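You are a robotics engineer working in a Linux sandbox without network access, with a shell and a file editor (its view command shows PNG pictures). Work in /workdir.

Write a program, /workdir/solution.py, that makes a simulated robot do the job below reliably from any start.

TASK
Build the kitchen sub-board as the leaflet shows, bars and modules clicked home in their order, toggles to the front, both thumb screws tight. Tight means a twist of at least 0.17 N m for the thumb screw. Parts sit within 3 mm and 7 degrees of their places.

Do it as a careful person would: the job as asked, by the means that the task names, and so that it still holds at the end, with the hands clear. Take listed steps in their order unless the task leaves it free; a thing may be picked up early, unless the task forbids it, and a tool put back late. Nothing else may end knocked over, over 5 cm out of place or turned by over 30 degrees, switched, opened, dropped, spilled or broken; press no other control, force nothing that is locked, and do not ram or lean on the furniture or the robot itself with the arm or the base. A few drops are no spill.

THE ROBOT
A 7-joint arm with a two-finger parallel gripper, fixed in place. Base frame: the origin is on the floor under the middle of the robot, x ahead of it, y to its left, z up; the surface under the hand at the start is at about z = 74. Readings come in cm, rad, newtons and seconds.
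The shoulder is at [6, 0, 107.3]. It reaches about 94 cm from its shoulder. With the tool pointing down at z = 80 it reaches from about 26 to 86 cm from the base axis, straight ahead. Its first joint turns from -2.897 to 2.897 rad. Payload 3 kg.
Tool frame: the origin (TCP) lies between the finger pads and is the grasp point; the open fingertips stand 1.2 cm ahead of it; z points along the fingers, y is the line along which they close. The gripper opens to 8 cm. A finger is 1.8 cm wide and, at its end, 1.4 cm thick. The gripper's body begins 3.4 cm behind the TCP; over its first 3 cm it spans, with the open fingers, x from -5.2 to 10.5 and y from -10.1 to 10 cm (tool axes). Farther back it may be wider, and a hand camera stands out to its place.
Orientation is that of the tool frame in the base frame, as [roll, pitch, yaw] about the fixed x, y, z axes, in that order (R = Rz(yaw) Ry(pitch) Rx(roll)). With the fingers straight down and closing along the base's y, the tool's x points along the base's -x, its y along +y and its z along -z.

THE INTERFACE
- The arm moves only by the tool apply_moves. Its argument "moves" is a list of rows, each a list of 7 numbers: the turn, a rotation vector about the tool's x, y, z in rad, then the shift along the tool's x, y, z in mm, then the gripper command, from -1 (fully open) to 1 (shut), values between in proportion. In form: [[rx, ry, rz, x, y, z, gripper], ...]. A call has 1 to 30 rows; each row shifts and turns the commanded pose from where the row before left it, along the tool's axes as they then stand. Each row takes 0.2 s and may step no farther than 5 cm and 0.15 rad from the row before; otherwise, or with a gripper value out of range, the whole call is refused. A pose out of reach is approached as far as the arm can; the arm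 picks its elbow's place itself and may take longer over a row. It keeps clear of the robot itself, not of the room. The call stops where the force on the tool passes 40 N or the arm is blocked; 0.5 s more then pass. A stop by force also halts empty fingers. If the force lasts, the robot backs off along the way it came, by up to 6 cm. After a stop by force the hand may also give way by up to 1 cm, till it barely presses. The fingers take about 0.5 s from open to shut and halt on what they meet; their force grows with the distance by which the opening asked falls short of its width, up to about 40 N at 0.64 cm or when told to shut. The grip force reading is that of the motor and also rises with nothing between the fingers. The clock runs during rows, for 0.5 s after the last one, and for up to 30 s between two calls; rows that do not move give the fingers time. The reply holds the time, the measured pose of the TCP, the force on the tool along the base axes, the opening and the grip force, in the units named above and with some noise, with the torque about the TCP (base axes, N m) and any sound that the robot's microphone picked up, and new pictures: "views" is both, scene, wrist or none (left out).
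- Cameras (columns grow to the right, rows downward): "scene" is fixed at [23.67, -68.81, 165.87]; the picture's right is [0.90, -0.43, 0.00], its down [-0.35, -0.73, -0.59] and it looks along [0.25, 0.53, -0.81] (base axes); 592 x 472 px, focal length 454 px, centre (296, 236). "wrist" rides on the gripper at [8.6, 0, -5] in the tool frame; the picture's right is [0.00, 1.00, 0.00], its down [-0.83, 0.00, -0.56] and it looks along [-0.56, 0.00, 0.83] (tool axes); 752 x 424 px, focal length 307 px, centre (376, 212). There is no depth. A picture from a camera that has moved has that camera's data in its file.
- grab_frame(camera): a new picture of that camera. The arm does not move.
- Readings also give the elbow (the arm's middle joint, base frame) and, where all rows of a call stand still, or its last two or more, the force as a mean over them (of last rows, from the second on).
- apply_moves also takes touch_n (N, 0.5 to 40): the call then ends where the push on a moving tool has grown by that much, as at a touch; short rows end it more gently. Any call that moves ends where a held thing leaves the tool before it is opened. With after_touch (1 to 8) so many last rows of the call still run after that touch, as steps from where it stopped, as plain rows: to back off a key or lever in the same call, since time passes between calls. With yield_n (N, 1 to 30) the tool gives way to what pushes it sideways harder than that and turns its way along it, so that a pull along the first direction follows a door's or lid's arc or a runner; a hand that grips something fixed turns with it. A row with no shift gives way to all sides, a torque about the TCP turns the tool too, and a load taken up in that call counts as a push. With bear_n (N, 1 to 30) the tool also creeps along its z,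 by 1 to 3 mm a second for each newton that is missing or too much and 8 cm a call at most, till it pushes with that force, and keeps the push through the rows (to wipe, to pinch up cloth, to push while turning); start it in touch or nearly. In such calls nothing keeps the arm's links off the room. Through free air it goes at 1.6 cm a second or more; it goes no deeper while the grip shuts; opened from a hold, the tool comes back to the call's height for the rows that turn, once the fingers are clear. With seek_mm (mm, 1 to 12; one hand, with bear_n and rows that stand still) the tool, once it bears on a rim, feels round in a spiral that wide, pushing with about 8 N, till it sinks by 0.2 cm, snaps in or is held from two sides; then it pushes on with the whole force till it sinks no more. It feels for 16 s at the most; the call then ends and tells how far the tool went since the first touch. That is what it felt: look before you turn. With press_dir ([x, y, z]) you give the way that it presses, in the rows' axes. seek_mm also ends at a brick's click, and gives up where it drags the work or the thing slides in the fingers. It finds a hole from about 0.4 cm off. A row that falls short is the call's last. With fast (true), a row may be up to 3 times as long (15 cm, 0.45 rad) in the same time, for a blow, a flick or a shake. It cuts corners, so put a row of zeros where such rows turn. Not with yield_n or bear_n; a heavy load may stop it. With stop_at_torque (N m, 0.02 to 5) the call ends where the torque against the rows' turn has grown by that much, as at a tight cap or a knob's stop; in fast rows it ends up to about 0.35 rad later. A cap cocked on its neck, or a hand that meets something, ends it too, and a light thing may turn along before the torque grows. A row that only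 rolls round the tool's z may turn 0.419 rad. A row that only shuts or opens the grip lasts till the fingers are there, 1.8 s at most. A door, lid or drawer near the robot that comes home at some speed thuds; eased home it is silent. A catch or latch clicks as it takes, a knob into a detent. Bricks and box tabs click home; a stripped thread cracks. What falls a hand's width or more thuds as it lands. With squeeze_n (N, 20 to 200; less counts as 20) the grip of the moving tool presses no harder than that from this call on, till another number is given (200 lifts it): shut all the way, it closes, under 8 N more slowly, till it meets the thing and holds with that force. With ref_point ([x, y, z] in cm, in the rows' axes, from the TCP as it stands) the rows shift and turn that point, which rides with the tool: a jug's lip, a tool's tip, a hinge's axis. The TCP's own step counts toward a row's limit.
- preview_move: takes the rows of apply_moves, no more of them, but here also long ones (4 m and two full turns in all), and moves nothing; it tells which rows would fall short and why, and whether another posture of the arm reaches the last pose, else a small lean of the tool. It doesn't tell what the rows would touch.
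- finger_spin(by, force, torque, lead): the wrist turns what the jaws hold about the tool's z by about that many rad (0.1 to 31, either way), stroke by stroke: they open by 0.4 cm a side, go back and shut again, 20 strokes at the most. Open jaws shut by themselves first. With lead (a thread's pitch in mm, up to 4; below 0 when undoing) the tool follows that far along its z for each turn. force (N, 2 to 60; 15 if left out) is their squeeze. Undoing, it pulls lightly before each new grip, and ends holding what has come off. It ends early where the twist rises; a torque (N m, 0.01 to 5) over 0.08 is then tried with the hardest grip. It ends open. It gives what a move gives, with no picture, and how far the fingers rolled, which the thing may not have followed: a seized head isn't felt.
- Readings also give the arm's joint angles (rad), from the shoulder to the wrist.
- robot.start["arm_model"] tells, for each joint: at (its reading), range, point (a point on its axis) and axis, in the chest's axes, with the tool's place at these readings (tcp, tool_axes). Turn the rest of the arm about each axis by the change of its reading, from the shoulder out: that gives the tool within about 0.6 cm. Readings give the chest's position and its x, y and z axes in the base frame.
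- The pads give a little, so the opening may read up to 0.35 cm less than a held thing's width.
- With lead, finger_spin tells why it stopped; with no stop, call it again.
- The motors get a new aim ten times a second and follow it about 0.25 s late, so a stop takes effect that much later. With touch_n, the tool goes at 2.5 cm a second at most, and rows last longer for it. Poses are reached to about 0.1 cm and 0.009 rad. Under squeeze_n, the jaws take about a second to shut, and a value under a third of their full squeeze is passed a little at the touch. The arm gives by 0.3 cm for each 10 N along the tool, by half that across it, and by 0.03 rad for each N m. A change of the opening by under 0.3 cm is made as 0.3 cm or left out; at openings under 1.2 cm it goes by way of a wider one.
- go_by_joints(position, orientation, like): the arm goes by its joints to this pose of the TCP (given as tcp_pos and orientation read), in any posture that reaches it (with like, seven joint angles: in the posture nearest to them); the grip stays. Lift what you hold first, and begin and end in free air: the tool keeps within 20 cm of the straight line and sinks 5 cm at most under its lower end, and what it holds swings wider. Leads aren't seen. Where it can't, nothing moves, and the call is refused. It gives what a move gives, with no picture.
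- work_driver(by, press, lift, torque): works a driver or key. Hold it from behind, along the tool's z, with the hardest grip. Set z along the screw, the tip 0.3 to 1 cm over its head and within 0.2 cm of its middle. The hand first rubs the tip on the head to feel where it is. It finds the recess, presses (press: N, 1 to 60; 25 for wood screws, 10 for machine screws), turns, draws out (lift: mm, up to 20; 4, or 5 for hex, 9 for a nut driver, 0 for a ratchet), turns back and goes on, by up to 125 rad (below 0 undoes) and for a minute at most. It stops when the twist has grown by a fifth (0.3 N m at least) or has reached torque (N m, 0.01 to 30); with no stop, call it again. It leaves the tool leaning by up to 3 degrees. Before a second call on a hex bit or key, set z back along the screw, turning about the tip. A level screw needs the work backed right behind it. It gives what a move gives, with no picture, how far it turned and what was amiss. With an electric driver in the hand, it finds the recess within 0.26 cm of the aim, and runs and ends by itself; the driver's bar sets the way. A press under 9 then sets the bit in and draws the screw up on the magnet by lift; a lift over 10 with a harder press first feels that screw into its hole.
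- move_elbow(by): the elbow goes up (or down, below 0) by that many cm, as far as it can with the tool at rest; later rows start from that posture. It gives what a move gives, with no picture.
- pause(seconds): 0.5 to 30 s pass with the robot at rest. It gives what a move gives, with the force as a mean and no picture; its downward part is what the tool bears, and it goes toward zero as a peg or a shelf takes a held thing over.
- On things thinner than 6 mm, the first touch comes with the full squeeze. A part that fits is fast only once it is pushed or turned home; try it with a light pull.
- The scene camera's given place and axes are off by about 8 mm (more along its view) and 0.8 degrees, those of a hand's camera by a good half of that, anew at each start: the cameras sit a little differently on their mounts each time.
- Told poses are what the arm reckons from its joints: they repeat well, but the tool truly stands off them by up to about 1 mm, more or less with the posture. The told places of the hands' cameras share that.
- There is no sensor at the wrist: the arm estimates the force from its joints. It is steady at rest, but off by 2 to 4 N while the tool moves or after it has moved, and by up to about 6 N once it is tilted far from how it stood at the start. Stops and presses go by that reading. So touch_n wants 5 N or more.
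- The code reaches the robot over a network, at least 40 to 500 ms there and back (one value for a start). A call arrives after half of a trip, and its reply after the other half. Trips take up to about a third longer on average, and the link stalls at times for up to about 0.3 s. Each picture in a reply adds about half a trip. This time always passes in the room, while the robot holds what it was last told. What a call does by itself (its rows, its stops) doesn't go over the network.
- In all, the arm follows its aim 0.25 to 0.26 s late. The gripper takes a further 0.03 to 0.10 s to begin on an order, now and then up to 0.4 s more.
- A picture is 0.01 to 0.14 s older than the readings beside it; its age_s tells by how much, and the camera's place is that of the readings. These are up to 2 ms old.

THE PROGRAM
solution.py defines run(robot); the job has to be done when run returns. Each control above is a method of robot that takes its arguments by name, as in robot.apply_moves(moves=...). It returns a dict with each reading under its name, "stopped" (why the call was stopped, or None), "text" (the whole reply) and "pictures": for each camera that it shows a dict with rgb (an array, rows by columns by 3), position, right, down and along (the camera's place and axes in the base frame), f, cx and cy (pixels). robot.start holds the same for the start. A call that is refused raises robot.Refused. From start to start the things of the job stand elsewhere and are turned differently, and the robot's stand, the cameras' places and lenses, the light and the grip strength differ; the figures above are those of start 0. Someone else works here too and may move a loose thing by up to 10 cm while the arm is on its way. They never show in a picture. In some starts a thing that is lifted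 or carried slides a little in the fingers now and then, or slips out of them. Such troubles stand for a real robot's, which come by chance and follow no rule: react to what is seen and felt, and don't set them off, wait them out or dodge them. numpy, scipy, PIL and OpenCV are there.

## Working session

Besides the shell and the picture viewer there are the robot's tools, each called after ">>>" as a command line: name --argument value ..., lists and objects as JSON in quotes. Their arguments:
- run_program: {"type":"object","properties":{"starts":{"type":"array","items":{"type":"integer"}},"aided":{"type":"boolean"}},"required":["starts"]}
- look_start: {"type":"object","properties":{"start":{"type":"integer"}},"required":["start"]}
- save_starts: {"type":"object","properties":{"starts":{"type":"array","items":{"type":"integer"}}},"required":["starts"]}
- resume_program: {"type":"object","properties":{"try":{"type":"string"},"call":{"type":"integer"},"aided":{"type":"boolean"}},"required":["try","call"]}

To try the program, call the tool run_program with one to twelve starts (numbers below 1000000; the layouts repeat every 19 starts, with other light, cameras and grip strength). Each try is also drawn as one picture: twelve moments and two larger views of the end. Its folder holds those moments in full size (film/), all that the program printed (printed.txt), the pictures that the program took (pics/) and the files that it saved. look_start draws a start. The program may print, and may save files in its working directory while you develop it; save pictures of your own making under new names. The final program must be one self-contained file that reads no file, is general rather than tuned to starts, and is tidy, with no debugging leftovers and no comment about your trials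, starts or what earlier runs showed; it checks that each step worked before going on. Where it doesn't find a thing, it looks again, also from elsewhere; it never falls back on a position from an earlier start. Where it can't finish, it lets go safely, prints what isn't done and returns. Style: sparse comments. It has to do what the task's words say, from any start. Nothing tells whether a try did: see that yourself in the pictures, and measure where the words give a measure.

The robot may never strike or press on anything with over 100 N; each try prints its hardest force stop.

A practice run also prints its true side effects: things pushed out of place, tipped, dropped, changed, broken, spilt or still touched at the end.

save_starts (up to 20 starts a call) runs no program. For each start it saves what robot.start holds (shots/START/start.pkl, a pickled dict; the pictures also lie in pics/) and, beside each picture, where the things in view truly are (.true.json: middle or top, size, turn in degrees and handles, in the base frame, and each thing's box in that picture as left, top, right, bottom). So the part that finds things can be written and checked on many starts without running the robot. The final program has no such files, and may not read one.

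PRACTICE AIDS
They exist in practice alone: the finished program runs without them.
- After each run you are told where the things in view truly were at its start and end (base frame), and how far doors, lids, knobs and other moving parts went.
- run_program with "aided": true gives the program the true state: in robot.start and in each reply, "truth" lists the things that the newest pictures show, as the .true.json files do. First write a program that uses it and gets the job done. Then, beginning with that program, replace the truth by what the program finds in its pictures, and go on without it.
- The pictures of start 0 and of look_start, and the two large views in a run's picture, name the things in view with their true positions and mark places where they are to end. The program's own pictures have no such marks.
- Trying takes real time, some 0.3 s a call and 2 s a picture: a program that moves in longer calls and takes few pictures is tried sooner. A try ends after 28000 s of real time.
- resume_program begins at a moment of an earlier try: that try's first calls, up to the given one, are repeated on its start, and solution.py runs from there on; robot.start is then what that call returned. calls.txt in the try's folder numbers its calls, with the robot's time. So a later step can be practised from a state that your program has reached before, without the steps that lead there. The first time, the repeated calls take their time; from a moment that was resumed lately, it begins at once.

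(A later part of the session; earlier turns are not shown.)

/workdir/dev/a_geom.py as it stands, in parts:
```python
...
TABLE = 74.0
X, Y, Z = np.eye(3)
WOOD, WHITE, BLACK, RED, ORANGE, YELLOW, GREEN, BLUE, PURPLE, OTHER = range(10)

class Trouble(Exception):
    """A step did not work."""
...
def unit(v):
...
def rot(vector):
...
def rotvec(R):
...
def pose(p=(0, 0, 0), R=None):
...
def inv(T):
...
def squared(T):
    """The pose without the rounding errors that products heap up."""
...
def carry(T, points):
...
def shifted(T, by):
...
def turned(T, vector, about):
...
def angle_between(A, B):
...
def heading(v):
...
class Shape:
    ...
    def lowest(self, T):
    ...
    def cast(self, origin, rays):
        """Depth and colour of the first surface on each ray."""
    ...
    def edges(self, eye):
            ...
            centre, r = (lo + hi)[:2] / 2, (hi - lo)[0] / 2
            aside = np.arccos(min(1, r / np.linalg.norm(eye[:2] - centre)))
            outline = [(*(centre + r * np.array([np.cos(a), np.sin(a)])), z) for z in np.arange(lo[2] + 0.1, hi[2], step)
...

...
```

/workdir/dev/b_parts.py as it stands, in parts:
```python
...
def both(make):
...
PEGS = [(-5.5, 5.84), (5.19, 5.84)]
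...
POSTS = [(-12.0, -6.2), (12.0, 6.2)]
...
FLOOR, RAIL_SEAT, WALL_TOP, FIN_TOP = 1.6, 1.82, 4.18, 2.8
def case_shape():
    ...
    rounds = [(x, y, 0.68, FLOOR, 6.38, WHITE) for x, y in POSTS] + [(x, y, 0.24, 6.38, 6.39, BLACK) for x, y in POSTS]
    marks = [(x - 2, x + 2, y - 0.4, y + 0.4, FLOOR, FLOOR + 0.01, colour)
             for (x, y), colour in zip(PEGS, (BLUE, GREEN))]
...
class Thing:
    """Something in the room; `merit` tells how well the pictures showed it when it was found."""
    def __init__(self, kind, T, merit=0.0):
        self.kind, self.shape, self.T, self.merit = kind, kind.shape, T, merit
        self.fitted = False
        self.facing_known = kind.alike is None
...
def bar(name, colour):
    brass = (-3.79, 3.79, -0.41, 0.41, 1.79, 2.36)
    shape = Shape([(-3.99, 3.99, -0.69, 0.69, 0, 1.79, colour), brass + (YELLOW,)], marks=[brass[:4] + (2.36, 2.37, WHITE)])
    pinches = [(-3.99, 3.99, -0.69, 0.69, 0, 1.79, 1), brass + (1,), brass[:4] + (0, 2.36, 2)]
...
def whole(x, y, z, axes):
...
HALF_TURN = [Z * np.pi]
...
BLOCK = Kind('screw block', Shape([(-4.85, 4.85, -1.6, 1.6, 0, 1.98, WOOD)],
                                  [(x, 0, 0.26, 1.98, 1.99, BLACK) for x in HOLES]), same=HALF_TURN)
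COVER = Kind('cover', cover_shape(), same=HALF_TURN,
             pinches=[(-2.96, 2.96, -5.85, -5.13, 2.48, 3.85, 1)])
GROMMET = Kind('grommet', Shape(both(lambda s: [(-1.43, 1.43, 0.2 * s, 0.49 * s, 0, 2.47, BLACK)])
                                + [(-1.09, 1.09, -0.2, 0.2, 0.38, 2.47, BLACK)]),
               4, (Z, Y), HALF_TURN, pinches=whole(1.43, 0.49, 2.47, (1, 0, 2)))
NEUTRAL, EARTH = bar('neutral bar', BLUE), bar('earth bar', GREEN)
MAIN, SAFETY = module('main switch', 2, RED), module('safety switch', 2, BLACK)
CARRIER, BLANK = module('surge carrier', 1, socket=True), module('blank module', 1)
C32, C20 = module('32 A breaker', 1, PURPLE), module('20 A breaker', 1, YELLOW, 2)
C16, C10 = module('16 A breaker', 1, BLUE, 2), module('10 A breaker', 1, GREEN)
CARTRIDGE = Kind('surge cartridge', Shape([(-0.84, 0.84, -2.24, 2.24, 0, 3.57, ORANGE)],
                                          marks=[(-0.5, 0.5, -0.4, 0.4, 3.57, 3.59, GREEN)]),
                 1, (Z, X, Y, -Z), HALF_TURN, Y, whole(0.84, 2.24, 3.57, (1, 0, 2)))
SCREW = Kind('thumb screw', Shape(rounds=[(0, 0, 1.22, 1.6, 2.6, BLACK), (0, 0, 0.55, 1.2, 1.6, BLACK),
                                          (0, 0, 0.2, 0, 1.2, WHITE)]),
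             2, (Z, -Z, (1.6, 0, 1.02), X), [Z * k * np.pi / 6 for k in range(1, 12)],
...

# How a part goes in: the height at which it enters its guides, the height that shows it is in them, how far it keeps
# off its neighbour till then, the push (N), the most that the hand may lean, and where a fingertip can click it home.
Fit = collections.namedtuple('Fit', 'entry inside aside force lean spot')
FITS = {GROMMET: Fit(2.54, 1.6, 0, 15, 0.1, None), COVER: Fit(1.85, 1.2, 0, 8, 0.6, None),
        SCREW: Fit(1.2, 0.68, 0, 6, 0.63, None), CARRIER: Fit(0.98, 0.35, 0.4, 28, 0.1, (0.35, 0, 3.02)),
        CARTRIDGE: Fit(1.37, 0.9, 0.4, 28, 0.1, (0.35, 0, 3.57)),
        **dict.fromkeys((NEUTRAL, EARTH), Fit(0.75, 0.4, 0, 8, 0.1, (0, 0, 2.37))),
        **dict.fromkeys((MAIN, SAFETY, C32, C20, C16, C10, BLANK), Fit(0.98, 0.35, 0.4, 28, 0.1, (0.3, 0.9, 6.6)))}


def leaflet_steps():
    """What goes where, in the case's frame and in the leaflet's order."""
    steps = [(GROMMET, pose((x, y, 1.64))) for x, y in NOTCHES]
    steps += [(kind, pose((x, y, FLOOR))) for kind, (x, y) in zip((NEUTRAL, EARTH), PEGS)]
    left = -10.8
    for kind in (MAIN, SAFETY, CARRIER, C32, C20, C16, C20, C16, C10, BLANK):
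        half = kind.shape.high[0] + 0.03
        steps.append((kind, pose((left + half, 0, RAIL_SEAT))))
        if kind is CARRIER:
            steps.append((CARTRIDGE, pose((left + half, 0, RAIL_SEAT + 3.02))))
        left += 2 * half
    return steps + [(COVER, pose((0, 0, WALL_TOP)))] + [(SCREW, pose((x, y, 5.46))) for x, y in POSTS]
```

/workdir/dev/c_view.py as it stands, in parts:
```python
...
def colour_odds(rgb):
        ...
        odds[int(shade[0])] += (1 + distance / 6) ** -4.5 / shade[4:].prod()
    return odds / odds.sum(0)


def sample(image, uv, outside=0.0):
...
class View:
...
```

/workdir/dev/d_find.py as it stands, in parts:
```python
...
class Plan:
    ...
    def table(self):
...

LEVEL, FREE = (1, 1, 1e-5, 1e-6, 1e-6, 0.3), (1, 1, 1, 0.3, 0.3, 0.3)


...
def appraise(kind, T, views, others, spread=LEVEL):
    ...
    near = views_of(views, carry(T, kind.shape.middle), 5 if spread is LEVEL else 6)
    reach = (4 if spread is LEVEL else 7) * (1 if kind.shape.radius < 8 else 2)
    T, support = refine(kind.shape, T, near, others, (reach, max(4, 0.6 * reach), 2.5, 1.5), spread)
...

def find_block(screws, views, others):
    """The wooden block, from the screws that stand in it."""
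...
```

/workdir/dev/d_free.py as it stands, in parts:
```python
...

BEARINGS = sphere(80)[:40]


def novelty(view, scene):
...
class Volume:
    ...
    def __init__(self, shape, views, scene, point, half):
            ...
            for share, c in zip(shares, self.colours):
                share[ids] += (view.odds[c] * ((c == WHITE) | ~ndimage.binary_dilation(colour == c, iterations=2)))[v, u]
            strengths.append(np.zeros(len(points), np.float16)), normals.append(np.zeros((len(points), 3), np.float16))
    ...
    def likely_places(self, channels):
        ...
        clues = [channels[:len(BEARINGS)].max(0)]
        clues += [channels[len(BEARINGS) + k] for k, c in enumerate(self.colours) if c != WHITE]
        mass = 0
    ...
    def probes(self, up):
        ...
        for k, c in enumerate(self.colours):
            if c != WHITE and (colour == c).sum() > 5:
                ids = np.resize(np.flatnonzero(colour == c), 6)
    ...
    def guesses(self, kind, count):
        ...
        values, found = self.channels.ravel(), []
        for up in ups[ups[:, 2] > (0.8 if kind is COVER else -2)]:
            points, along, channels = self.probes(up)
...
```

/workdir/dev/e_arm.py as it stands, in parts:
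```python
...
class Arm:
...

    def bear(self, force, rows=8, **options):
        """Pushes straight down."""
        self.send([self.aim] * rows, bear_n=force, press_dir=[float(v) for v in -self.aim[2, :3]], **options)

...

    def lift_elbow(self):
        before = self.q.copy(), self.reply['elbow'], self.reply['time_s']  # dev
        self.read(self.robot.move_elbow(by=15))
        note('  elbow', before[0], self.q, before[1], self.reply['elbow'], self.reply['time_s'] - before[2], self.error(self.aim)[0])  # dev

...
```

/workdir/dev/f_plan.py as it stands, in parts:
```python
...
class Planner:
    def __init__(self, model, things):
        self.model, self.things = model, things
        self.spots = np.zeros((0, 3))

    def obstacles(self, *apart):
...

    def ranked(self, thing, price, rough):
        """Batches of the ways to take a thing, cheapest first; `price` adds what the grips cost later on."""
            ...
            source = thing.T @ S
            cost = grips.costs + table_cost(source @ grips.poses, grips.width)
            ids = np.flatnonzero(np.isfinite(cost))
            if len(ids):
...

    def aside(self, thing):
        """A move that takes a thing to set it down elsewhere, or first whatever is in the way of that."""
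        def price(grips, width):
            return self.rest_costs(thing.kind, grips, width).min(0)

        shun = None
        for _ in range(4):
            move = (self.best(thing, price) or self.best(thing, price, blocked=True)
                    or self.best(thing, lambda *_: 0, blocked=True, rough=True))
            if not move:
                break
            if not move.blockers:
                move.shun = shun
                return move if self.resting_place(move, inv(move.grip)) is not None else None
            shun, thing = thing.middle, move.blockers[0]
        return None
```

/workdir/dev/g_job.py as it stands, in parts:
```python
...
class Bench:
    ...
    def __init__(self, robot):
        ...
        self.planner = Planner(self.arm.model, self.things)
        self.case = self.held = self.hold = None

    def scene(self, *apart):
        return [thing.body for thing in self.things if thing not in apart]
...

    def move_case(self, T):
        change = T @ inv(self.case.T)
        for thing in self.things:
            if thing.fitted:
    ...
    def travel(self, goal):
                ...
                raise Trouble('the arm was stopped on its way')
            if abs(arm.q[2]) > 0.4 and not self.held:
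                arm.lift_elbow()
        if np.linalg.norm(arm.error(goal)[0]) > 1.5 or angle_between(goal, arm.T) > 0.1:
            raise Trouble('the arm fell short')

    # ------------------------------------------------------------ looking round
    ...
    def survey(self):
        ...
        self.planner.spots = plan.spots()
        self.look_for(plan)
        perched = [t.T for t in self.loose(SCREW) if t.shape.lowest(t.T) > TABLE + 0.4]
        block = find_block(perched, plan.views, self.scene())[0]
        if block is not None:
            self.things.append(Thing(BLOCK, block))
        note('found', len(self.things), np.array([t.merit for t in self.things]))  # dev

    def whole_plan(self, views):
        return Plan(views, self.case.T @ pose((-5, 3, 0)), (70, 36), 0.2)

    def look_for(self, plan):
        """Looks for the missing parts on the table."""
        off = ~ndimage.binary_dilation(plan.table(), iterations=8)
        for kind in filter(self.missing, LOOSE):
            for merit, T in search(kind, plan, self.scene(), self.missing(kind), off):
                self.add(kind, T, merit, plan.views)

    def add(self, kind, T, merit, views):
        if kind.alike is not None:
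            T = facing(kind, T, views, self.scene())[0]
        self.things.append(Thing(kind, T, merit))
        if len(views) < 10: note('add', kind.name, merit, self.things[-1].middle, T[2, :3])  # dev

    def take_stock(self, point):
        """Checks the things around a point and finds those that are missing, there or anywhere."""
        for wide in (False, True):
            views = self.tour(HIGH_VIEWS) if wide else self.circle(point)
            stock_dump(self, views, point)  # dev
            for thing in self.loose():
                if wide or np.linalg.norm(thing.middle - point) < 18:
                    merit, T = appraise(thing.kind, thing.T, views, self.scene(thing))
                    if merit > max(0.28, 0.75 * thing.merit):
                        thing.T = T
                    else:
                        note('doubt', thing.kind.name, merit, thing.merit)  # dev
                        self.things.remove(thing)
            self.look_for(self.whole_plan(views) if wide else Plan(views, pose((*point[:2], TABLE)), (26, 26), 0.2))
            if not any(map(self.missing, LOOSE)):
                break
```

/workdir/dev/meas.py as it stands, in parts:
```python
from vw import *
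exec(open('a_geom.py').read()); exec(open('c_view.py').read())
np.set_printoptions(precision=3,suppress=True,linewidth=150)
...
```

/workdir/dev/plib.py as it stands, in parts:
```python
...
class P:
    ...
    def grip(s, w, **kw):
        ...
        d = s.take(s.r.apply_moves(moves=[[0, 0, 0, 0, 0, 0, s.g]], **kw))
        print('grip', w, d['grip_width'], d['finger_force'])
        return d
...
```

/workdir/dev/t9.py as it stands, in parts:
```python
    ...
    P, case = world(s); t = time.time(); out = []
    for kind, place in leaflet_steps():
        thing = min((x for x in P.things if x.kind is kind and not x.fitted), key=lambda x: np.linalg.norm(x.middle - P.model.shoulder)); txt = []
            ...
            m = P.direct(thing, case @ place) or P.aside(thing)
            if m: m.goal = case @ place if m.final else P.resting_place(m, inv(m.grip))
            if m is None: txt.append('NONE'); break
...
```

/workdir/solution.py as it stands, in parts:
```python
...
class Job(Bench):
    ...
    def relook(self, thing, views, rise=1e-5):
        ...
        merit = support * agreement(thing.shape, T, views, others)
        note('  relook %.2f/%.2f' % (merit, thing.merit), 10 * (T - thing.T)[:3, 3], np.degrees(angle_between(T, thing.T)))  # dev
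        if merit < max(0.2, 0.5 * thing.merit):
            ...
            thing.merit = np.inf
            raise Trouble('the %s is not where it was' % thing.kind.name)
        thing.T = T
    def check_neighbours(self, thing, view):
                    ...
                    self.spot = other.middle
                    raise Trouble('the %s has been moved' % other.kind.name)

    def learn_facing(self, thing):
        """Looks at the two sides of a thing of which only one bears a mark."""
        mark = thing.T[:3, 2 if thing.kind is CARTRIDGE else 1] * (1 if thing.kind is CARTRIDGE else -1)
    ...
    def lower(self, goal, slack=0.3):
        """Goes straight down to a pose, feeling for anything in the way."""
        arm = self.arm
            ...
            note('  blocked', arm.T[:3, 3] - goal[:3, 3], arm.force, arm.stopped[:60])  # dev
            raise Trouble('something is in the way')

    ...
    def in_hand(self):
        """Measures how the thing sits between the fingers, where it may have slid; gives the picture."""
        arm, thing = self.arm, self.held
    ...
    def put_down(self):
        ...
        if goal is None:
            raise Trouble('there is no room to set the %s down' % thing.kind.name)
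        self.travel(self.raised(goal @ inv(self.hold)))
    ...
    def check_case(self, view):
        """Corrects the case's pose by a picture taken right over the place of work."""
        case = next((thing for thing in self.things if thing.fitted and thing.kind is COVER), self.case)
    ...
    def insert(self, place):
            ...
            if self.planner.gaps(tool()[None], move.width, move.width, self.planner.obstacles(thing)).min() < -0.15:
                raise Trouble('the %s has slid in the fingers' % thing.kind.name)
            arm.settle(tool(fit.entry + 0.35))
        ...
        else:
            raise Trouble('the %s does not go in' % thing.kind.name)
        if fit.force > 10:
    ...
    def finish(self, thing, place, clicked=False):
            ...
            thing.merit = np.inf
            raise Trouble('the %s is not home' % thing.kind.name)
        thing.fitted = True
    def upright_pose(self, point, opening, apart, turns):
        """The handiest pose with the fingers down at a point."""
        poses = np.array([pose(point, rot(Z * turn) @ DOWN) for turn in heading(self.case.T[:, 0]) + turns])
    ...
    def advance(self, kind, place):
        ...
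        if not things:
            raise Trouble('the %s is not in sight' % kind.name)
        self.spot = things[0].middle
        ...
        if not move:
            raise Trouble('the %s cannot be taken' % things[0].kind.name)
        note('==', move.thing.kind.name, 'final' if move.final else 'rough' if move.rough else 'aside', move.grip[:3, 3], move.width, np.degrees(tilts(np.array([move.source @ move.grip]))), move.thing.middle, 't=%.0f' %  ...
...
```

View /workdir/v/t.png

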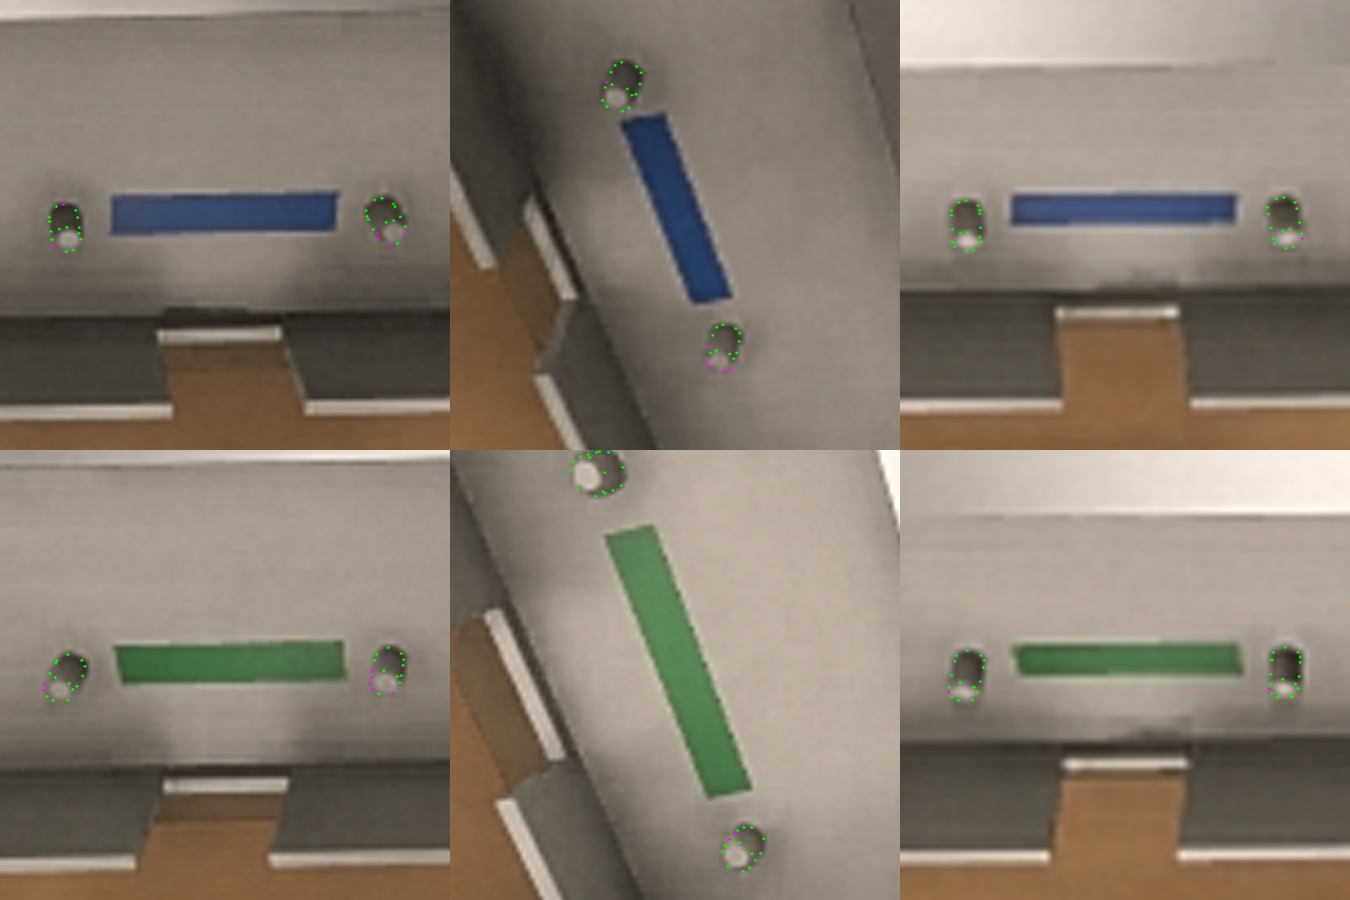

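```bash
cd /workdir/dev; export OMP_NUM_THREADS=1 OPENBLAS_NUM_THREADS=1; python - <<'E'
from ed import sub
sub('a_geom.py', ("WOOD, WHITE, BLACK, RED, ORANGE, YELLOW, GREEN, BLUE, PURPLE, OTHER = range(10)", "WOOD, WHITE, BLACK, RED, ORANGE, YELLOW, GREEN, BLUE, PURPLE, METAL, OTHER = range(11)"),
 ("min(1, r / np.linalg.norm(eye[:2] - centre))", "r / max(r, np.linalg.norm(eye[:2] - centre))"))
sub('c_view.py', ("    return odds / odds.sum(0)\n", "    odds /= odds.sum(0)\n    odds[METAL] = odds[[WHITE, YELLOW, ORANGE]].sum(0)\n    return odds\n"))
sub('b_parts.py', ("(2.36, 2.37, WHITE)", "(2.36, 2.37, METAL)"),
 ("    marks = [(x - 2, x + 2,", "    rounds += both(lambda s: [(x + 2.8 * s, y, 0.25, FLOOR, FLOOR + 0.75, WHITE) for x, y in PEGS])\n    marks = [(x - 2, x + 2,"),
 ("kind, kind.shape, T, merit\n", "kind, kind.shape, T, min(merit, 0.6)\n"),
 ('''# How a part goes in: the height at which it enters its guides, the height that shows it is in them, how far it keeps
# off its neighbour till then, the push (N), the most that the hand may lean, and where a fingertip can click it home.
Fit = collections.namedtuple('Fit', 'entry inside aside force lean spot')
FITS = {GROMMET: Fit(2.54, 1.6, 0, 15, 0.1, None), COVER: Fit(1.85, 1.2, 0, 8, 0.6, None),
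        SCREW: Fit(1.2, 0.68, 0, 6, 0.63, None), CARRIER: Fit(0.98, 0.35, 0.4, 28, 0.1, (0.35, 0, 3.02)),
        CARTRIDGE: Fit(1.37, 0.9, 0.4, 28, 0.1, (0.35, 0, 3.57)),
        **dict.fromkeys((NEUTRAL, EARTH), Fit(0.75, 0.4, 0, 8, 0.1, (0, 0, 2.37))),
        **dict.fromkeys((MAIN, SAFETY, C32, C20, C16, C10, BLANK), Fit(0.98, 0.35, 0.4, 28, 0.1, (0.3, 0.9, 6.6)))}
''', '''# How a part goes in: the height at which it enters its guides, the height that shows it is in them, how far it keeps
# off its neighbour till then, the push (N) while it is held, the most that the hand may lean, whether it clicks,
# and where the fingertips can press it home.
Fit = collections.namedtuple('Fit', 'entry inside aside force lean clicks spot')
FITS = {GROMMET: Fit(2.54, 1.0, 0, 15, 0.1, False, (0, 0, 2.47)), COVER: Fit(1.85, 0.6, 0, 8, 0.6, False, (0, 3.6, 2.48)),
        SCREW: Fit(1.2, 0.68, 0, 6, 0.63, False, None), CARRIER: Fit(0.98, 0.35, 0.4, 28, 0.1, True, (0.35, 0, 3.02)),
        CARTRIDGE: Fit(1.37, 0.9, 0.4, 28, 0.1, True, (0.35, 0, 3.57)),
        **dict.fromkeys((NEUTRAL, EARTH), Fit(0.75, 0.4, 0, 8, 0.1, True, (0, 0, 2.37))),
        **dict.fromkeys((MAIN, SAFETY, C32, C20, C16, C10, BLANK), Fit(0.98, 0.35, 0.4, 28, 0.1, True, (0.3, 0.9, 6.6)))}


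class Step:
    """A place in the case's frame, with the thing that fills it and how the work on it has gone."""

    def __init__(self, kind, place):
        self.kind, self.place, self.thing = kind, place, None
        self.felt_home, self.presses, self.moves = False, 0, 0

    @property
    def done(self):
        return self.thing is not None and self.thing.fitted
'''),
 ('''    """What goes where, in the case's frame and in the leaflet's order."""''', '''    """What goes where, in the leaflet's order."""'''),
 ("    return steps + [(COVER, pose((0, 0, WALL_TOP)))] + [(SCREW, pose((x, y, 5.46))) for x, y in POSTS]", "    steps += [(COVER, pose((0, 0, WALL_TOP)))] + [(SCREW, pose((x, y, 5.46))) for x, y in POSTS]\n    return [Step(*step) for step in steps]"),
 ("4, (Z, Y), HALF_TURN, pinches=whole(1.43", "4, (Z, Y, X, -Z), HALF_TURN, pinches=whole(1.43"))
sub('d_free.py', ("(c == WHITE) | ~nd", "(c in PALE) | ~nd"), ("enumerate(self.colours) if c != WHITE]", "enumerate(self.colours) if c not in PALE]"), ("if c != WHITE and (colour", "if c not in PALE and (colour"),
 ("BEARINGS = sphere(80)[:40]\n", "BEARINGS = sphere(80)[:40]\nPALE = (WOOD, WHITE, METAL)\n"), ("(0.8 if kind is COVER else -2)", "{COVER: 0.8, BLOCK: 0.99}.get(kind, -2)"))
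sub('e_arm.py', ('''    def bear(self, force, rows=8, **options):
        """Pushes straight down."""
        self.send([self.aim] * rows, bear_n=force,''', '''    def bear(self, force, rows=8, by=(0, 0, 0), **options):
        """Pushes straight down, while it shifts `by` that much."""
        poses = [shifted(self.aim, np.multiply(by, (k + 1) / rows)) for k in range(rows)]
        self.send(poses, bear_n=force,'''),
 ('''    def lift_elbow(self):
''', '''    def lift_elbow(self, slack):
        """Brings the elbow back up if it has sunk by more than `slack` from its usual place."""
        usual = self.model.forward(self.model.postures(self.T)[0])[1][0, 3, 2]
        if self.reply['elbow'][2] > usual - slack:
            return
'''), ("self.reply['time_s'] - before[2], self.error(self.aim)[0])", "usual)"))
sub('f_plan.py', ('''        self.spots = np.zeros((0, 3))
''', '''        self.spots, self.failed = np.zeros((0, 3)), []
'''), ('''    def ranked(self, thing''', '''    def repeat_cost(self, poses):
        """Tool poses like those that have failed cost more, and are barred after the second time."""
        count = sum((np.linalg.norm((poses - T)[:, :3, 3], axis=1) < 0.8) & (np.abs(poses[:, :3, 1] @ T[:3, 1]) > 0.9)
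                    for T in self.failed)
        return np.where(count > 1, np.inf, count)

    def ranked(self, thing'''),
 ("cost = grips.costs + table_cost(source @ grips.poses, grips.width)\n            ids", "poses = source @ grips.poses\n            cost = grips.costs + table_cost(poses, grips.width) + self.repeat_cost(poses)\n            ids"),
 ('''    def aside(self, thing):
        """A move that takes a thing to set it down elsewhere, or first whatever is in the way of that."""
        def price(grips, width):
            return self.rest_costs(thing.kind, grips, width).min(0)

        shun = None
        for _ in range(4):
            move = (self.best(thing, price) or self.best(thing, price, blocked=True)
                    or self.best(thing, lambda *_: 0, blocked=True, rough=True))
            if not move:
                break
            if not move.blockers:
                move.shun = shun
                return move if self.resting_place(move, inv(move.grip)) is not None else None
            shun, thing = thing.middle, move.blockers[0]
        return None
''', '''    def any_grip(self, thing, blocked=False, rough=False):
        def price(grips, width):
            return 0 if rough else np.minimum(self.rest_costs(thing.kind, grips, width).min(0), 30)

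        return None if rough and thing.kind is COVER else self.best(thing, price, blocked=blocked, rough=rough)

    def aside(self, thing):
        """A move that takes a thing to set it down elsewhere, or first whatever is in the way of that."""
        shun = None
        for _ in range(4):
            move = self.any_grip(thing) or self.any_grip(thing, True) or self.any_grip(thing, True, True)
            if not move:
                break
            if not move.blockers:
                move.shun = shun
                return move if self.resting_place(move, inv(move.grip)) is not None else None
            shun, thing = thing.middle, move.blockers[0]
        return None

    def touches(self, thing):
        """Tool poses that set the shut fingertips on top of a thing, and their costs."""
        cell = max(0.3, thing.shape.radius / 14)
        steps = np.arange(-thing.shape.radius - 1, thing.shape.radius + 1, cell)
        spots = np.stack(np.meshgrid(steps, steps), 2)
        eye = thing.middle + 3000 * Z
        rays = np.c_[spots.reshape(-1, 2) / 3000, -np.ones(len(steps) ** 2)]
        top = eye[2] - thing.shape.cast(carry(inv(thing.T), eye), rays @ thing.T[:3, :3])[0].reshape(len(steps), -1)
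        highest = ndimage.maximum_filter(top, 2 * int(1.2 / cell) + 1)
        level = ndimage.maximum_filter(top, 3) > highest - 0.25
        outward = unit((thing.middle - self.model.shoulder) * (1, 1, 0))
        poses, costs = [], []
        for (i, j), turn, lean in itertools.product(np.argwhere(level), np.arange(12) * np.pi / 6, (0, 0.3)):
            R = rot(np.cross(outward, Z) * lean) @ rot(Z * turn) @ DOWN
            poses.append(pose(np.r_[thing.middle[:2] + spots[i, j], highest[i, j] + 0.8 * lean] - 1.2 * R[:, 2], R))
            costs.append(np.linalg.norm(spots[i, j]) / thing.shape.radius + lean + (top[i, j] < highest[i, j] - 0.25))
        poses = np.array(poses)
        costs = costs + self.repeat_cost(poses)
        costs[hand_blocks(0).gaps(poses - 0.2 * LIFT, self.obstacles(thing), 0.2).min(1) < 0.1] = np.inf
        return poses[np.isfinite(costs)], costs[np.isfinite(costs)]

    def drag(self, thing):
        """A tool pose on a thing that cannot be gripped, and the shift that slides it to a better place."""
        blocks, own, start, middle = self.obstacles(thing), Blocks([thing.body]), thing.T, thing.middle
        poses, costs = self.touches(thing)
        costs = costs + self.reach_cost(poses) if len(poses) else costs
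        tight, least, best = min(own.gaps(pose(0.25 * Z), blocks, 0.1).min(), 0), np.inf, None
        for length, turn in itertools.product((1.5, 3, 5) if len(poses) else (), np.arange(12) * np.pi / 6):
            by = rot(Z * turn) @ X * length
            room = own.gaps([pose(by * k + 0.25 * Z) for k in np.linspace(0.2, 1, 5)], blocks, 3).min(1)
            edge = self.spots[np.linalg.norm(self.spots[:, :2] - (middle + by)[:2], axis=1).argmin(), 2]
            cost = costs + 0.3 * length + max(0, 6 - edge) + 0.5 * np.abs(np.cross(poses[:, :3, 3] - middle, unit(by))[:, 2])
            ids = np.argsort(cost)[:200]
            if room.min() < tight - 0.05 or cost[ids[0]] > least:
                continue
            for k in (0.5, 1):
                cost[ids] += 99 * (hand_blocks(0).gaps(pose(by * k) @ poses[ids], blocks, 0.2).min(1) < 0.1)
            k = ids[cost[ids].argmin()]
            if cost[k] < min(least, 99):
                thing.T = shifted(start, by)
                cost = cost[k] + (0 if self.any_grip(thing) else 12 - own.gaps(pose(by), blocks, 3).mean())
                thing.T = start
                if cost < least:
                    least, best = cost, (poses[k], by)
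        return best
'''))
sub('g_job.py', ('''            if abs(arm.q[2]) > 0.4 and not self.held:
                arm.lift_elbow()
        if np.linalg.norm(arm.error(goal)[0]) > 1.5 or angle_between(goal, arm.T) > 0.1:
            raise Trouble('the arm fell short')
''', '''            arm.lift_elbow(8 if self.held else 3)
        for last in (False, True):
            if np.linalg.norm(arm.error(goal)[0]) < 1.5 and angle_between(goal, arm.T) < 0.1:
                return
            note('  short', arm.error(goal), arm.q, arm.model.postures(goal), arm.reply['text'][:300])  # dev
            if last or np.linalg.norm(arm.error(goal)[0]) > 8:
                raise Trouble('the arm fell short')
            arm.lift_elbow(0)
            arm.follow([goal], touch_n=15)
'''))
s = open('g_job.py').read(); i = s.index("        self.look_for(plan)\n")
s = s[:i] + '''        self.look_for(plan)
        self.find_block(plan.views)
        note('found', len(self.things), np.array([t.merit for t in self.things]))  # dev

    def whole_plan(self, views):
        return Plan(views, self.case.T @ pose((-5, 3, 0)), (70, 36), 0.2)

    def look_for(self, plan):
        """Looks for the missing parts on the table."""
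        off = ~ndimage.binary_dilation(plan.table(), iterations=8)
        for kind in filter(self.missing, LOOSE):
            for merit, T in search(kind, plan, self.scene(), self.missing(kind), off):
                self.add(kind, T, merit, plan.views)

    def find_block(self, views):
        screws = [t for t in self.loose(SCREW) if len(views_of(views, t.middle, 3)) == 3]
        T, merit = block_under([t.T for t in screws if t.shape.lowest(t.T) > TABLE + 0.4], views, self.scene())
        for screw in screws:
            if T is None or merit < 0.3:
                merit, T = search_anyhow(BLOCK, views_of(views, screw.middle, 6), self.scene(), screw.middle, 16)
        if T is not None and merit >= 0.3:
            self.add(BLOCK, T, merit, views)

    def add(self, kind, T, merit, views):
        if kind.alike is not None:
            T = facing(kind, T, views, self.scene())[0]
        self.things.append(Thing(kind, T, merit))
        if len(views) < 10 or kind is BLOCK: note('add', kind.name, merit, self.things[-1].middle, T[2, :3])  # dev

    def forget(self, thing):
        """Drops a thing from what is known, and keeps its pose as a hint for the next search."""
        self.things.remove(thing)
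        self.hints[thing.kind].append(thing.T)
        thing.fitted = False

    def review(self, views, point=None):
        """Checks the loose things around a point (or all) against the pictures, and looks for the missing ones there."""
        for thing in self.loose(*LOOSE, BLOCK):
            if point is None or np.linalg.norm(thing.middle - point) < 16 + thing.shape.radius / 2:
                merit, T = appraise(thing.kind, thing.T, views, self.scene(thing))
                if merit > max(0.27, 0.7 * thing.merit):
                    thing.T = T
                else:
                    note('doubt', thing.kind.name, merit, thing.merit)  # dev
                    self.forget(thing)
        known = list(self.things)
        self.look_for(self.whole_plan(views) if point is None else Plan(views, pose((*point[:2], TABLE)), (26, 26), 0.2))
        if point is not None:
            for thing in self.loose():
                if thing not in known and thing.merit < 0.5 and np.linalg.norm(thing.middle - point) < 20:
                    self.forget(thing)
            for kind in LOOSE:
                for _ in range(self.missing(kind)):
                    merit, T = search_anyhow(kind, views, self.scene(), point, starts=self.hints[kind][-3:])
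                    if merit < 0.28:
                        break
                    self.add(kind, T, merit, views)
        if self.missing(BLOCK):
            self.find_block(views)

    def take_stock(self, point):
        """Finds out how things lie around a point, and looks farther afield while any are missing."""
        afield = [carry(self.case.T, (x, y, 2)) for x, y in ((0, 0), (-28, 0), (28, 0), (-48, 5), (-15, -18), (15, -18))]
        for spot in [np.array([*point[:2], TABLE + 2]), None] + afield:
            views = self.tour(HIGH_VIEWS) if spot is None else self.circle(spot)
            stock_dump(self, views, point if spot is None else spot)  # dev
            if len(views) > 2:
                self.review(views, spot)
            if not any(map(self.missing, LOOSE)):
                break

    def inspect(self):
        """Checks from several sides that all fitted parts are still in their places."""
        views = self.tour(CLOSE_VIEWS)
        stock_dump(self, views, self.case.middle)  # dev
        for thing in [t for t in self.things if t.fitted and t is not self.case]:
            others = self.scene(thing)
            merit, T = appraise(thing.kind, thing.T, views, others, SNUG)
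            note('  inspect', thing.kind.name, merit, 10 * (inv(thing.T) @ T)[:3, 3])  # dev
            if merit < 0.2 or not near(thing.kind, T, thing.T, 0.28, 0.1):
                better, T = search_anyhow(thing.kind, views, others, thing.middle, 12, [thing.T])
                if merit < 0.06 or (better > merit + 0.15 and not near(thing.kind, T, thing.T, 0.28, 0.1)):
                    self.forget(thing)
                    self.take_stock(thing.middle)
                    return False
        return True
'''
s = s.replace("        self.case = self.held = self.hold = None\n", "        self.case = self.held = self.hold = None\n        self.hints = collections.defaultdict(list)\n")
open('g_job.py', 'w').write(s)
sub('d_find.py', ("def find_block(screws", "def block_under(screws"), ("LEVEL, FREE = (1, 1, 1e-5, 1e-6, 1e-6, 0.3), (1, 1, 1, 0.3, 0.3, 0.3)\n", "LEVEL, FREE, SNUG = (1, 1, 1e-5, 1e-6, 1e-6, 0.3), (1, 1, 1, 0.3, 0.3, 0.3), (0.15, 0.15, 0.3, 0.02, 0.02, 0.02)\n"),
  ("reach = (4 if spread is LEVEL else 7)", "reach = (7 if spread is FREE else 4)"))
E
cat > h_work.py <<'E'


# ---------------------------------------------------------------- the work

TWIST = 0.28


class Job(Bench):
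    def __init__(self, robot):
        super().__init__(robot)
        self.steps = leaflet_steps()
        self.move = self.spot = None
        self.fresh = self.inspected = False

    # ------------------------------------------------------------ taking and setting down

    def refit(self, thing, T, views, rise=1e-5):
        others = self.scene(thing)
        T, support = refine(thing.shape, T, views, others, (6, 3, 2, 1.5), (1, 1, rise, 1e-6, 1e-6, 0.3))
        return support * agreement(thing.shape, T, views, others), T

    def relook(self, thing, views):
        """Fits a thing anew where it is thought to be; gives the merit."""
        merit, T = self.refit(thing, thing.T, views)
        if merit < 0.75 * thing.merit:
            starts = [shifted(thing.T, rot(Z * turn) @ X * 0.7) for turn in np.arange(6) * np.pi / 3]
            merit, T = max([(merit, T)] + [self.refit(thing, start, views) for start in starts],
                           key=lambda fit: fit[0] + 0.05 * (fit[1] is T))
        note('  relook %.2f/%.2f' % (merit, thing.merit), 10 * (T - thing.T)[:3, 3], np.degrees(angle_between(T, thing.T)))  # dev
        if merit > max(0.2, 0.55 * thing.merit):
            thing.T = T
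        elif not self.fresh:
            keep('lost', views[-1], [thing.body])  # dev
            self.forget(thing)
            raise Trouble('the %s is not where it was' % thing.kind.name)
        return merit

    def check_neighbours(self, thing, view):
        for other in self.loose():
            seen = sample(view.clear, view.project(carry(other.T, other.shape.corners))).mean() > 0.6
            if other is not thing and seen and np.linalg.norm(other.middle - thing.middle) < 16 + other.shape.radius:
                if agreement(other.shape, other.T, [view], self.scene(other), unseen=1.0) < 0.3:
                    keep('neighbour', view, [other.body])  # dev
                    self.spot = other.middle
                    raise Trouble('the %s has been moved' % other.kind.name)

    def learn_facing(self, thing):
        """Looks at the two sides of a thing of which only one bears a mark."""
        mark = thing.T[:3, 2 if thing.kind is CARTRIDGE else 1] * (1 if thing.kind is CARTRIDGE else -1)
        outward = heading(thing.middle - self.arm.model.shoulder)
        sides = [heading(-mark), heading(mark)] if abs(mark[2]) < 0.8 else [outward, outward + 1]
        views = []
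        for side in sides:
            views += self.glance(thing.middle, side, 0.85 if abs(mark[2]) < 0.8 else 1.2, 21)
            if views:
                self.relook(thing, views)
                thing.T, vote = facing(thing.kind, thing.T, views, self.scene(thing))
                note('  facing', vote, thing.T[:3, 1:3].T.ravel())  # dev
                keep('facing', views[-1], [thing.body])  # dev
                thing.facing_known = vote > 0.2
                if thing.facing_known:
                    break

    def lower(self, goal, slack=0.3):
        """Goes straight down to a pose, feeling for anything in the way."""
        arm = self.arm
        above = shifted(goal, Z * (arm.T - goal)[2, 3])
        arm.settle(above, 0.1)
        arm.nudge((goal - above)[:3, 3], step=0.5, touch_n=8)
        if (arm.T - goal)[2, 3] > slack:
            note('  blocked', arm.T[:3, 3] - goal[:3, 3], arm.force, arm.stopped[:60])  # dev
            raise Trouble('something is in the way')

    def rise(self):
        self.arm.follow([self.raised(self.arm.aim)], step=1.5, touch_n=15)

    def take(self, move):
        arm, thing = self.arm, move.thing
        thing.T, self.spot, self.move = move.source, thing.middle, move
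        self.planner.failed.append(thing.T @ move.grip)
        arm.asked = 8
        self.travel(self.raised(thing.T @ move.grip))
        views = [arm.look()]
        first = self.relook(thing, views)
        if not self.fresh:
            self.check_neighbours(thing, views[0])
        arm.asked = move.opening
        arm.follow([self.raised(thing.T @ move.grip)])
        self.lower(thing.T @ move.grip)
        views.append(arm.look())
        merit, T = self.refit(thing, thing.T, views, 0.1)
        note('  second %.2f' % merit, 10 * (T - thing.T)[:3, 3], np.degrees(angle_between(T, thing.T)))  # dev
        if merit > 0.45 * first and near(thing.kind, T, thing.T, 0.4, 0.15):
            thing.T = T
        keep('grasp', views[-1], [thing.body])  # dev
        grasp = thing.T @ move.grip
        arm.settle(shifted(grasp, Z * max(0, SKIM - table_room(grasp, move.width)[0])), 0.08)
        if move.rough:
            arm.jaws(0, squeeze_n=20)
            move.width = arm.width
        arm.jaws(move.width - 0.5, squeeze_n=200)
        off = inv(arm.T) @ thing.T @ move.grip
        note('  width', arm.width, arm.reply['finger_force'], 'off', 10 * off[:3, 3], np.degrees(rotvec(off[:3, :3])))  # dev
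        if abs(arm.width - move.width) < 0.3 and arm.width > 0.25:
            self.held, self.hold = thing, pose(off[:3, 3] * (1, 0, 1), rot(rotvec(off[:3, :3]) * Y)) @ inv(move.grip)
            arm.least = max(arm.width - 0.38, 0.12)
            if arm.nudge(Z * 2, step=1, touch_n=20):
                self.planner.failed.pop()
                return
            note('  caught', arm.force, arm.T[:3, 3] - grasp[:3, 3], arm.stopped)  # dev
        self.held, arm.least = None, 0.0
        arm.jaws(move.opening)
        self.forget(thing)
        raise Trouble('the %s does not come with the fingers' % thing.kind.name)

    def in_hand(self):
        """Measures how the thing sits between the fingers, where it may have slid; gives the picture."""
        arm, thing = self.arm, self.held
        view, others = arm.look(), self.scene(thing)
        spread = (0.15, 0.04, 0.1, 0.02 if thing.kind is COVER else 0.004, 0.08, 0.004)

        def fit(slide=0 * Z, turn=0.0):
            start = arm.T @ pose(slide, rot(Y * turn)) @ self.hold
            T, support = refine(thing.shape, start, [view], others, (8, 4, 2, 1.5), spread, arm.T)
            return support * agreement(thing.shape, T, [view], others), T

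        merit, T = fit()
        first = merit  # dev
        if merit < 0.5:
            down = unit(Z - 3 * arm.T[2, :3] * (1, 0, 1))
            slid = max((fit(down * by, turn) for by in (0, 0.35, 0.7, 1.05) for turn in (-0.15, 0, 0.15)), key=lambda f: f[0])
            merit, T = slid if slid[0] > merit + 0.1 else (merit, T)
        change = inv(arm.T) @ T @ inv(self.hold)
        note('  in hand', first, merit, 10 * change[:3, 3], np.degrees(rotvec(change[:3, :3])))  # dev
        keep('hand', view, [(thing.shape, T), self.case.body, (thing.shape, arm.T @ self.hold)])  # dev
        # A grommet shows too little to better the first measure, unless it has slid.
        if merit > 0.22 and (thing.kind is not GROMMET or np.linalg.norm(change[:3, 3]) > 0.2):
            self.hold = squared(inv(arm.T) @ T)
        return view

    def release(self, opening):
        arm, thing = self.arm, self.held
        thing.T, self.held, arm.least = arm.T @ self.hold, None, 0.0
        arm.jaws(opening)

    def put_down(self):
        """Sets the held thing on a free spot; False if it has to be looked for there."""
        arm, thing, move, planner = self.arm, self.held, self.move, self.planner
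        goal = planner.resting_place(move, self.hold)
        if goal is None:
            raise Trouble('there is no room to set the %s down' % thing.kind.name)
        spots, middle = planner.spots, carry(goal, thing.shape.middle)
        planner.spots = spots[np.linalg.norm(spots[:, :2] - middle[:2], axis=1) > 5]
        self.travel(self.raised(goal @ inv(self.hold)))
        if not move.rough:
            self.in_hand()
        tool = goal @ inv(self.hold)
        floor = shifted(tool, Z * max(-0.3, SKIM - table_room(tool, move.width)[0] - 0.1))
        arm.follow([self.raised(tool)])
        self.lower(shifted(tool, Z * (1.5 if move.rough else 0.8)), 1.0)
        if not arm.stopped:
            arm.settle(shifted(tool, Z * (arm.T - tool)[2, 3]), 0.06)
            arm.nudge(Z * (floor - arm.T)[2, 3], step=0.12, touch_n=6)
        note('  down', 10 * (arm.T - tool)[:3, 3], arm.force, bool(arm.stopped), goal[:3, 3], goal[2, :3])  # dev
        sure = (arm.T - tool)[2, 3] < 0.6 and not move.rough and thing.kind is not SCREW
        self.release(move.width + 1.2)
        planner.spots, thing.T = spots, shifted(goal, Z * (TABLE - thing.shape.lowest(goal)))
        arm.nudge(Z * 3, step=1)
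        if not sure:
            self.forget(thing)
            arm.asked = 8
            self.take_stock(middle)

    def drag(self, thing, tool, by):
        """Slides a thing along under the shut fingertips."""
        arm, grip = self.arm, inv(thing.T) @ tool
        note('== drag', thing.kind.name, thing.middle, tool[:3, 3], by)  # dev
        self.planner.failed.append(tool)
        arm.asked = 8
        self.travel(self.raised(tool))
        self.relook(thing, [arm.look()])
        arm.jaws(0)
        self.lower(shifted(thing.T @ grip, Z * 0.8), 0.6)
        if not arm.nudge(-Z * 1.6, step=0.15, touch_n=5):
            arm.bear(7, 20, by)
        note('  dragged', arm.T[:3, 3] - tool[:3, 3], arm.force, arm.stopped)  # dev
        self.rise()
        thing.T, arm.asked = shifted(thing.T, by), 8
        self.forget(thing)
        self.take_stock(thing.middle)

    # ------------------------------------------------------------ fitting

    def check_case(self, view):
        """Corrects the case's pose by a picture taken right over the place of work."""
        case = next((thing for thing in self.things if thing.fitted and thing.kind is COVER), self.case)
        others = self.scene(case, self.held) + [(self.held.shape, self.arm.T @ self.hold)]
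        T, support = refine(case.shape, case.T, [view], others, (3, 2, 1.5), (0.1, 0.1, 0.05, 1e-4, 1e-4, 0.002))
        note('  case', support, 10 * (T - case.T)[:3, 3] @ T[:3, :3])  # dev
        if support > 0.25 and self.held.kind is not COVER:
            self.move_case(T @ inv(case.T))

    def insert(self, step):
        arm, thing, move, fit = self.arm, self.held, self.move, FITS[step.kind]

        def tool(height=0.0, aside=0.0):
            return self.case.T @ shifted(step.place, (aside, 0, height)) @ inv(self.hold)

        def height():
            return (arm.T - tool())[2, 3]

        def where(what):  # dev
            note('  ' + what, 10 * (inv(self.case.T @ step.place) @ arm.T @ self.hold)[:3, 3], 'F', arm.force @ self.case.T[:3, :3], arm.stopped[15:60])  # dev

        self.spot = tool()[:3, 3]
        self.travel(self.raised(tool(0, fit.aside)))
        self.in_hand()
        arm.follow([self.raised(tool(0, fit.aside))])
        self.lower(tool(fit.entry + 0.45, fit.aside), 0.8)
        for _ in range(3):
            if arm.stopped:
                arm.nudge(Z * max(0.3, fit.entry + 0.45 - height()), step=0.4)
            self.check_case(self.in_hand())
            if self.planner.gaps(tool()[None], move.width, move.width, self.planner.obstacles(thing)).min() < -0.15:
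                raise Trouble('the %s has slid in the fingers' % thing.kind.name)
            arm.settle(tool(fit.entry + 0.35))
            where('over')  # dev
            clicks = arm.clicks
            arm.nudge(-Z * (fit.entry + 0.6), step=0.15, touch_n=min(10, fit.force))
            where('touch')  # dev
            if height() > fit.inside:
                arm.bear(min(fit.force, 15), 2, seek_mm=3)
                where('seek')  # dev
            if height() < fit.inside:
                break
            arm.nudge(Z * (fit.entry + 0.6 - height()), step=0.4)
        else:
            raise Trouble('the %s does not go in' % thing.kind.name)
        if fit.force > 10:
            arm.asked = 0
            arm.bear(fit.force)
            where('press')  # dev
            arm.nudge(Z * GIVE * fit.force)
        step.felt_home = arm.clicks > clicks if fit.clicks else abs(height()) < 0.2
        self.release(move.width + (1.2 if thing.kind is SCREW else RELEASE))
        self.finish(step, thing)

    def finish(self, step, thing):
        """Presses or screws home a thing that sits in its place, and checks it."""
        thing.T = self.case.T @ step.place
        self.spot, step.presses = thing.middle, step.presses + 1
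        self.forget(thing)
        if thing.kind is SCREW:
            step.felt_home = self.tighten(thing)
        self.rise()
        if FITS[thing.kind].spot and not step.felt_home:
            step.felt_home = self.press(thing)
        view, others = self.arm.look(), self.scene()
        T, support = refine(thing.shape, thing.T, [view], others, (6, 3, 2, 1.5), SNUG)
        merit = support * agreement(thing.shape, T, [view], others)
        note('  after', merit, 10 * (inv(thing.T) @ T)[:3, 3], 'home', step.felt_home)  # dev
        keep('after', view, [thing.body, self.case.body])  # dev
        if not step.felt_home or merit < 0.22 or not near(thing.kind, T, thing.T, 0.28, 0.1):
            raise Trouble('the %s is not home' % thing.kind.name)
        self.things.append(thing)
        step.thing, thing.fitted = thing, True

    def upright_pose(self, point, opening, turns):
        """The handiest pose with the fingers down at a point."""
        poses = np.array([pose(point, rot(Z * turn) @ DOWN) for turn in heading(self.case.T[:, 0]) + turns])
        room = self.planner.gaps(poses, opening, opening, self.planner.obstacles()).min(1)
        cost = self.planner.reach_cost(poses) - 5 * np.minimum(room, 0.4)
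        return poses[np.argmin(cost + [0.2 * angle_between(T, self.arm.T) for T in poses])]

    def press(self, thing):
        """Pushes a part with the shut fingertips; tells whether it clicked or stands as low as it should."""
        arm, clicks, fit = self.arm, self.arm.clicks, FITS[thing.kind]
        T = self.upright_pose(carry(thing.T, fit.spot) + 1.2 * Z, 0, np.arange(4) * np.pi / 2)
        arm.asked = 0
        self.travel(self.raised(T))
        self.lower(shifted(T, Z * 0.8), 0.6)
        arm.settle(shifted(T, Z * (arm.T - T)[2, 3]), 0.06)
        arm.nudge(-Z * 1.1, step=0.15, touch_n=8)
        for force in (27, 30) if fit.clicks else (15,):
            if arm.clicks == clicks and (arm.T - T)[2, 3] > -0.25:
                arm.bear(force)
                note('  tip', force, 10 * (inv(T) @ arm.T)[:3, 3] * (1, 1, -1), arm.force)  # dev
        high = (arm.T - T)[2, 3]
        arm.nudge(Z * 1.5, step=0.5)
        self.rise()
        if thing.kind is GROMMET and 0.25 < high < 0.6:
            # Its groove is open on three sides only, so upside down it stands proud.
            self.things.append(Thing(GROMMET, shifted(turned(thing.T, np.pi * thing.T[:3, 1], thing.middle), Z * high), 0.3))
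            raise Trouble('the grommet is upside down')
        return arm.clicks > clicks or -0.18 < high < (0.08 if fit.clicks else 0.18)

    def tighten(self, screw):
        arm = self.arm
        point = carry(screw.T, (0, 0, 3.25))
        if tilts(arm.T[None])[0] > 0.04 or np.linalg.norm(arm.T[:3, 3] - point) > 0.35 or arm.width < 3:
            T = self.upright_pose(point, 3.7, np.arange(8) * np.pi / 4)
            if np.linalg.norm(arm.T[:3, 3] - point) < 3:
                self.rise()
            arm.asked = 3.7
            self.travel(self.raised(T))
            self.lower(T)
            arm.settle(T, 0.05)
        for _ in range(8):
            rolled = arm.spin(by=31, force=15, torque=TWIST, lead=0.7)
            note('  spin', rolled, 10 * (arm.T[:3, 3] - point), arm.stopped)  # dev
            if 'nothing' in arm.stopped or arm.T[2, 3] < point[2] - 1.2:
                break
            if arm.stopped:
                rolled = arm.spin(by=2, force=40, torque=TWIST)
                note('  check', rolled, arm.stopped)  # dev
                if 'twist' in arm.stopped and rolled < 0.3:
                    return True
        return False

    # ------------------------------------------------------------ the whole job

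    def in_case(self, thing):
        return (np.abs(carry(inv(self.case.T), thing.middle)[:2]) < (14.5, 9.3)).all()

    def sits(self, thing, goal, height):
        return any(np.linalg.norm(carry(thing.T @ S - goal, thing.shape.middle)[:2]) < 0.3
                   and angle_between(thing.T @ S, goal) < 0.3 and (thing.T - goal)[2, 3] < height for S in thing.kind.same)

    def advance(self, step):
        """Makes one move towards filling a place."""
        kind, goal = step.kind, self.case.T @ step.place
        things = sorted(self.loose(kind), key=lambda thing: (
            not self.in_case(thing), thing.T[2, 2] < 0.9, np.linalg.norm(thing.middle - goal[:3, 3])))
        for thing in things:
            if step.felt_home and self.sits(thing, goal, 0.22):
                step.thing, thing.T, thing.fitted = thing, goal, True
                return
            if step.presses < 2 and self.sits(thing, goal, FITS[kind].inside + 0.1):
                step.felt_home, self.arm.asked = False, 8
                return self.finish(step, thing)
        step.felt_home, step.presses = False, 0
        strays = [thing for thing in self.loose() if self.in_case(thing) and thing.kind is not kind]
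        things = strays or [thing for thing in things if self.in_case(thing)] or things
        if not things:
            raise Trouble('the %s is not in sight' % kind.name)
        self.spot = things[0].middle
        if not things[0].facing_known:
            self.learn_facing(things[0])
        direct = (self.planner.direct(thing, goal) for thing in things if thing.facing_known and not strays)
        move = next(filter(None, itertools.chain(direct, map(self.planner.aside, things))), None)
        if move:
            note('==', move.thing.kind.name, 'final' if move.final else 'rough' if move.rough else 'aside', move.grip[:3, 3], move.width, np.degrees(tilts(np.array([move.source @ move.grip]))), move.thing.middle, 't=%.0f' % self.arm.reply['time_s'])  # dev
            self.take(move)
            return self.insert(step) if move.final else self.put_down()
        slide = self.planner.drag(things[0])
        if not slide:
            self.forget(things[0])
            raise Trouble('the %s cannot be taken' % things[0].kind.name)
        return self.drag(things[0], *slide)

    def free_hand(self):
        arm = self.arm
        if self.held and not arm.least:
            self.held.T = arm.T @ self.hold
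            self.spot = self.held.middle
            self.forget(self.held)
            self.held = None
        self.rise()
        if self.held:
            self.put_down()

    def build(self):
        """Works through the steps. After any trouble it frees the hand and looks how things lie."""
        troubled, self.spot = False, self.case.middle
        while not all(step.done for step in self.steps):
            step = next(step for step in self.steps if not step.done)
            step.moves += 1
            try:
                self.fresh = troubled
                if troubled:
                    self.free_hand()
                    self.arm.asked, troubled = 8, False
                    self.take_stock(self.spot)
                if step.kind is COVER and not self.inspected:
                    self.inspected = self.inspect()
                else:
                    self.advance(step)
            except Trouble as trouble:
                note('TROUBLE', trouble, self.arm.T[:3, 3], 't=%.0f' % self.arm.reply['time_s'])  # dev
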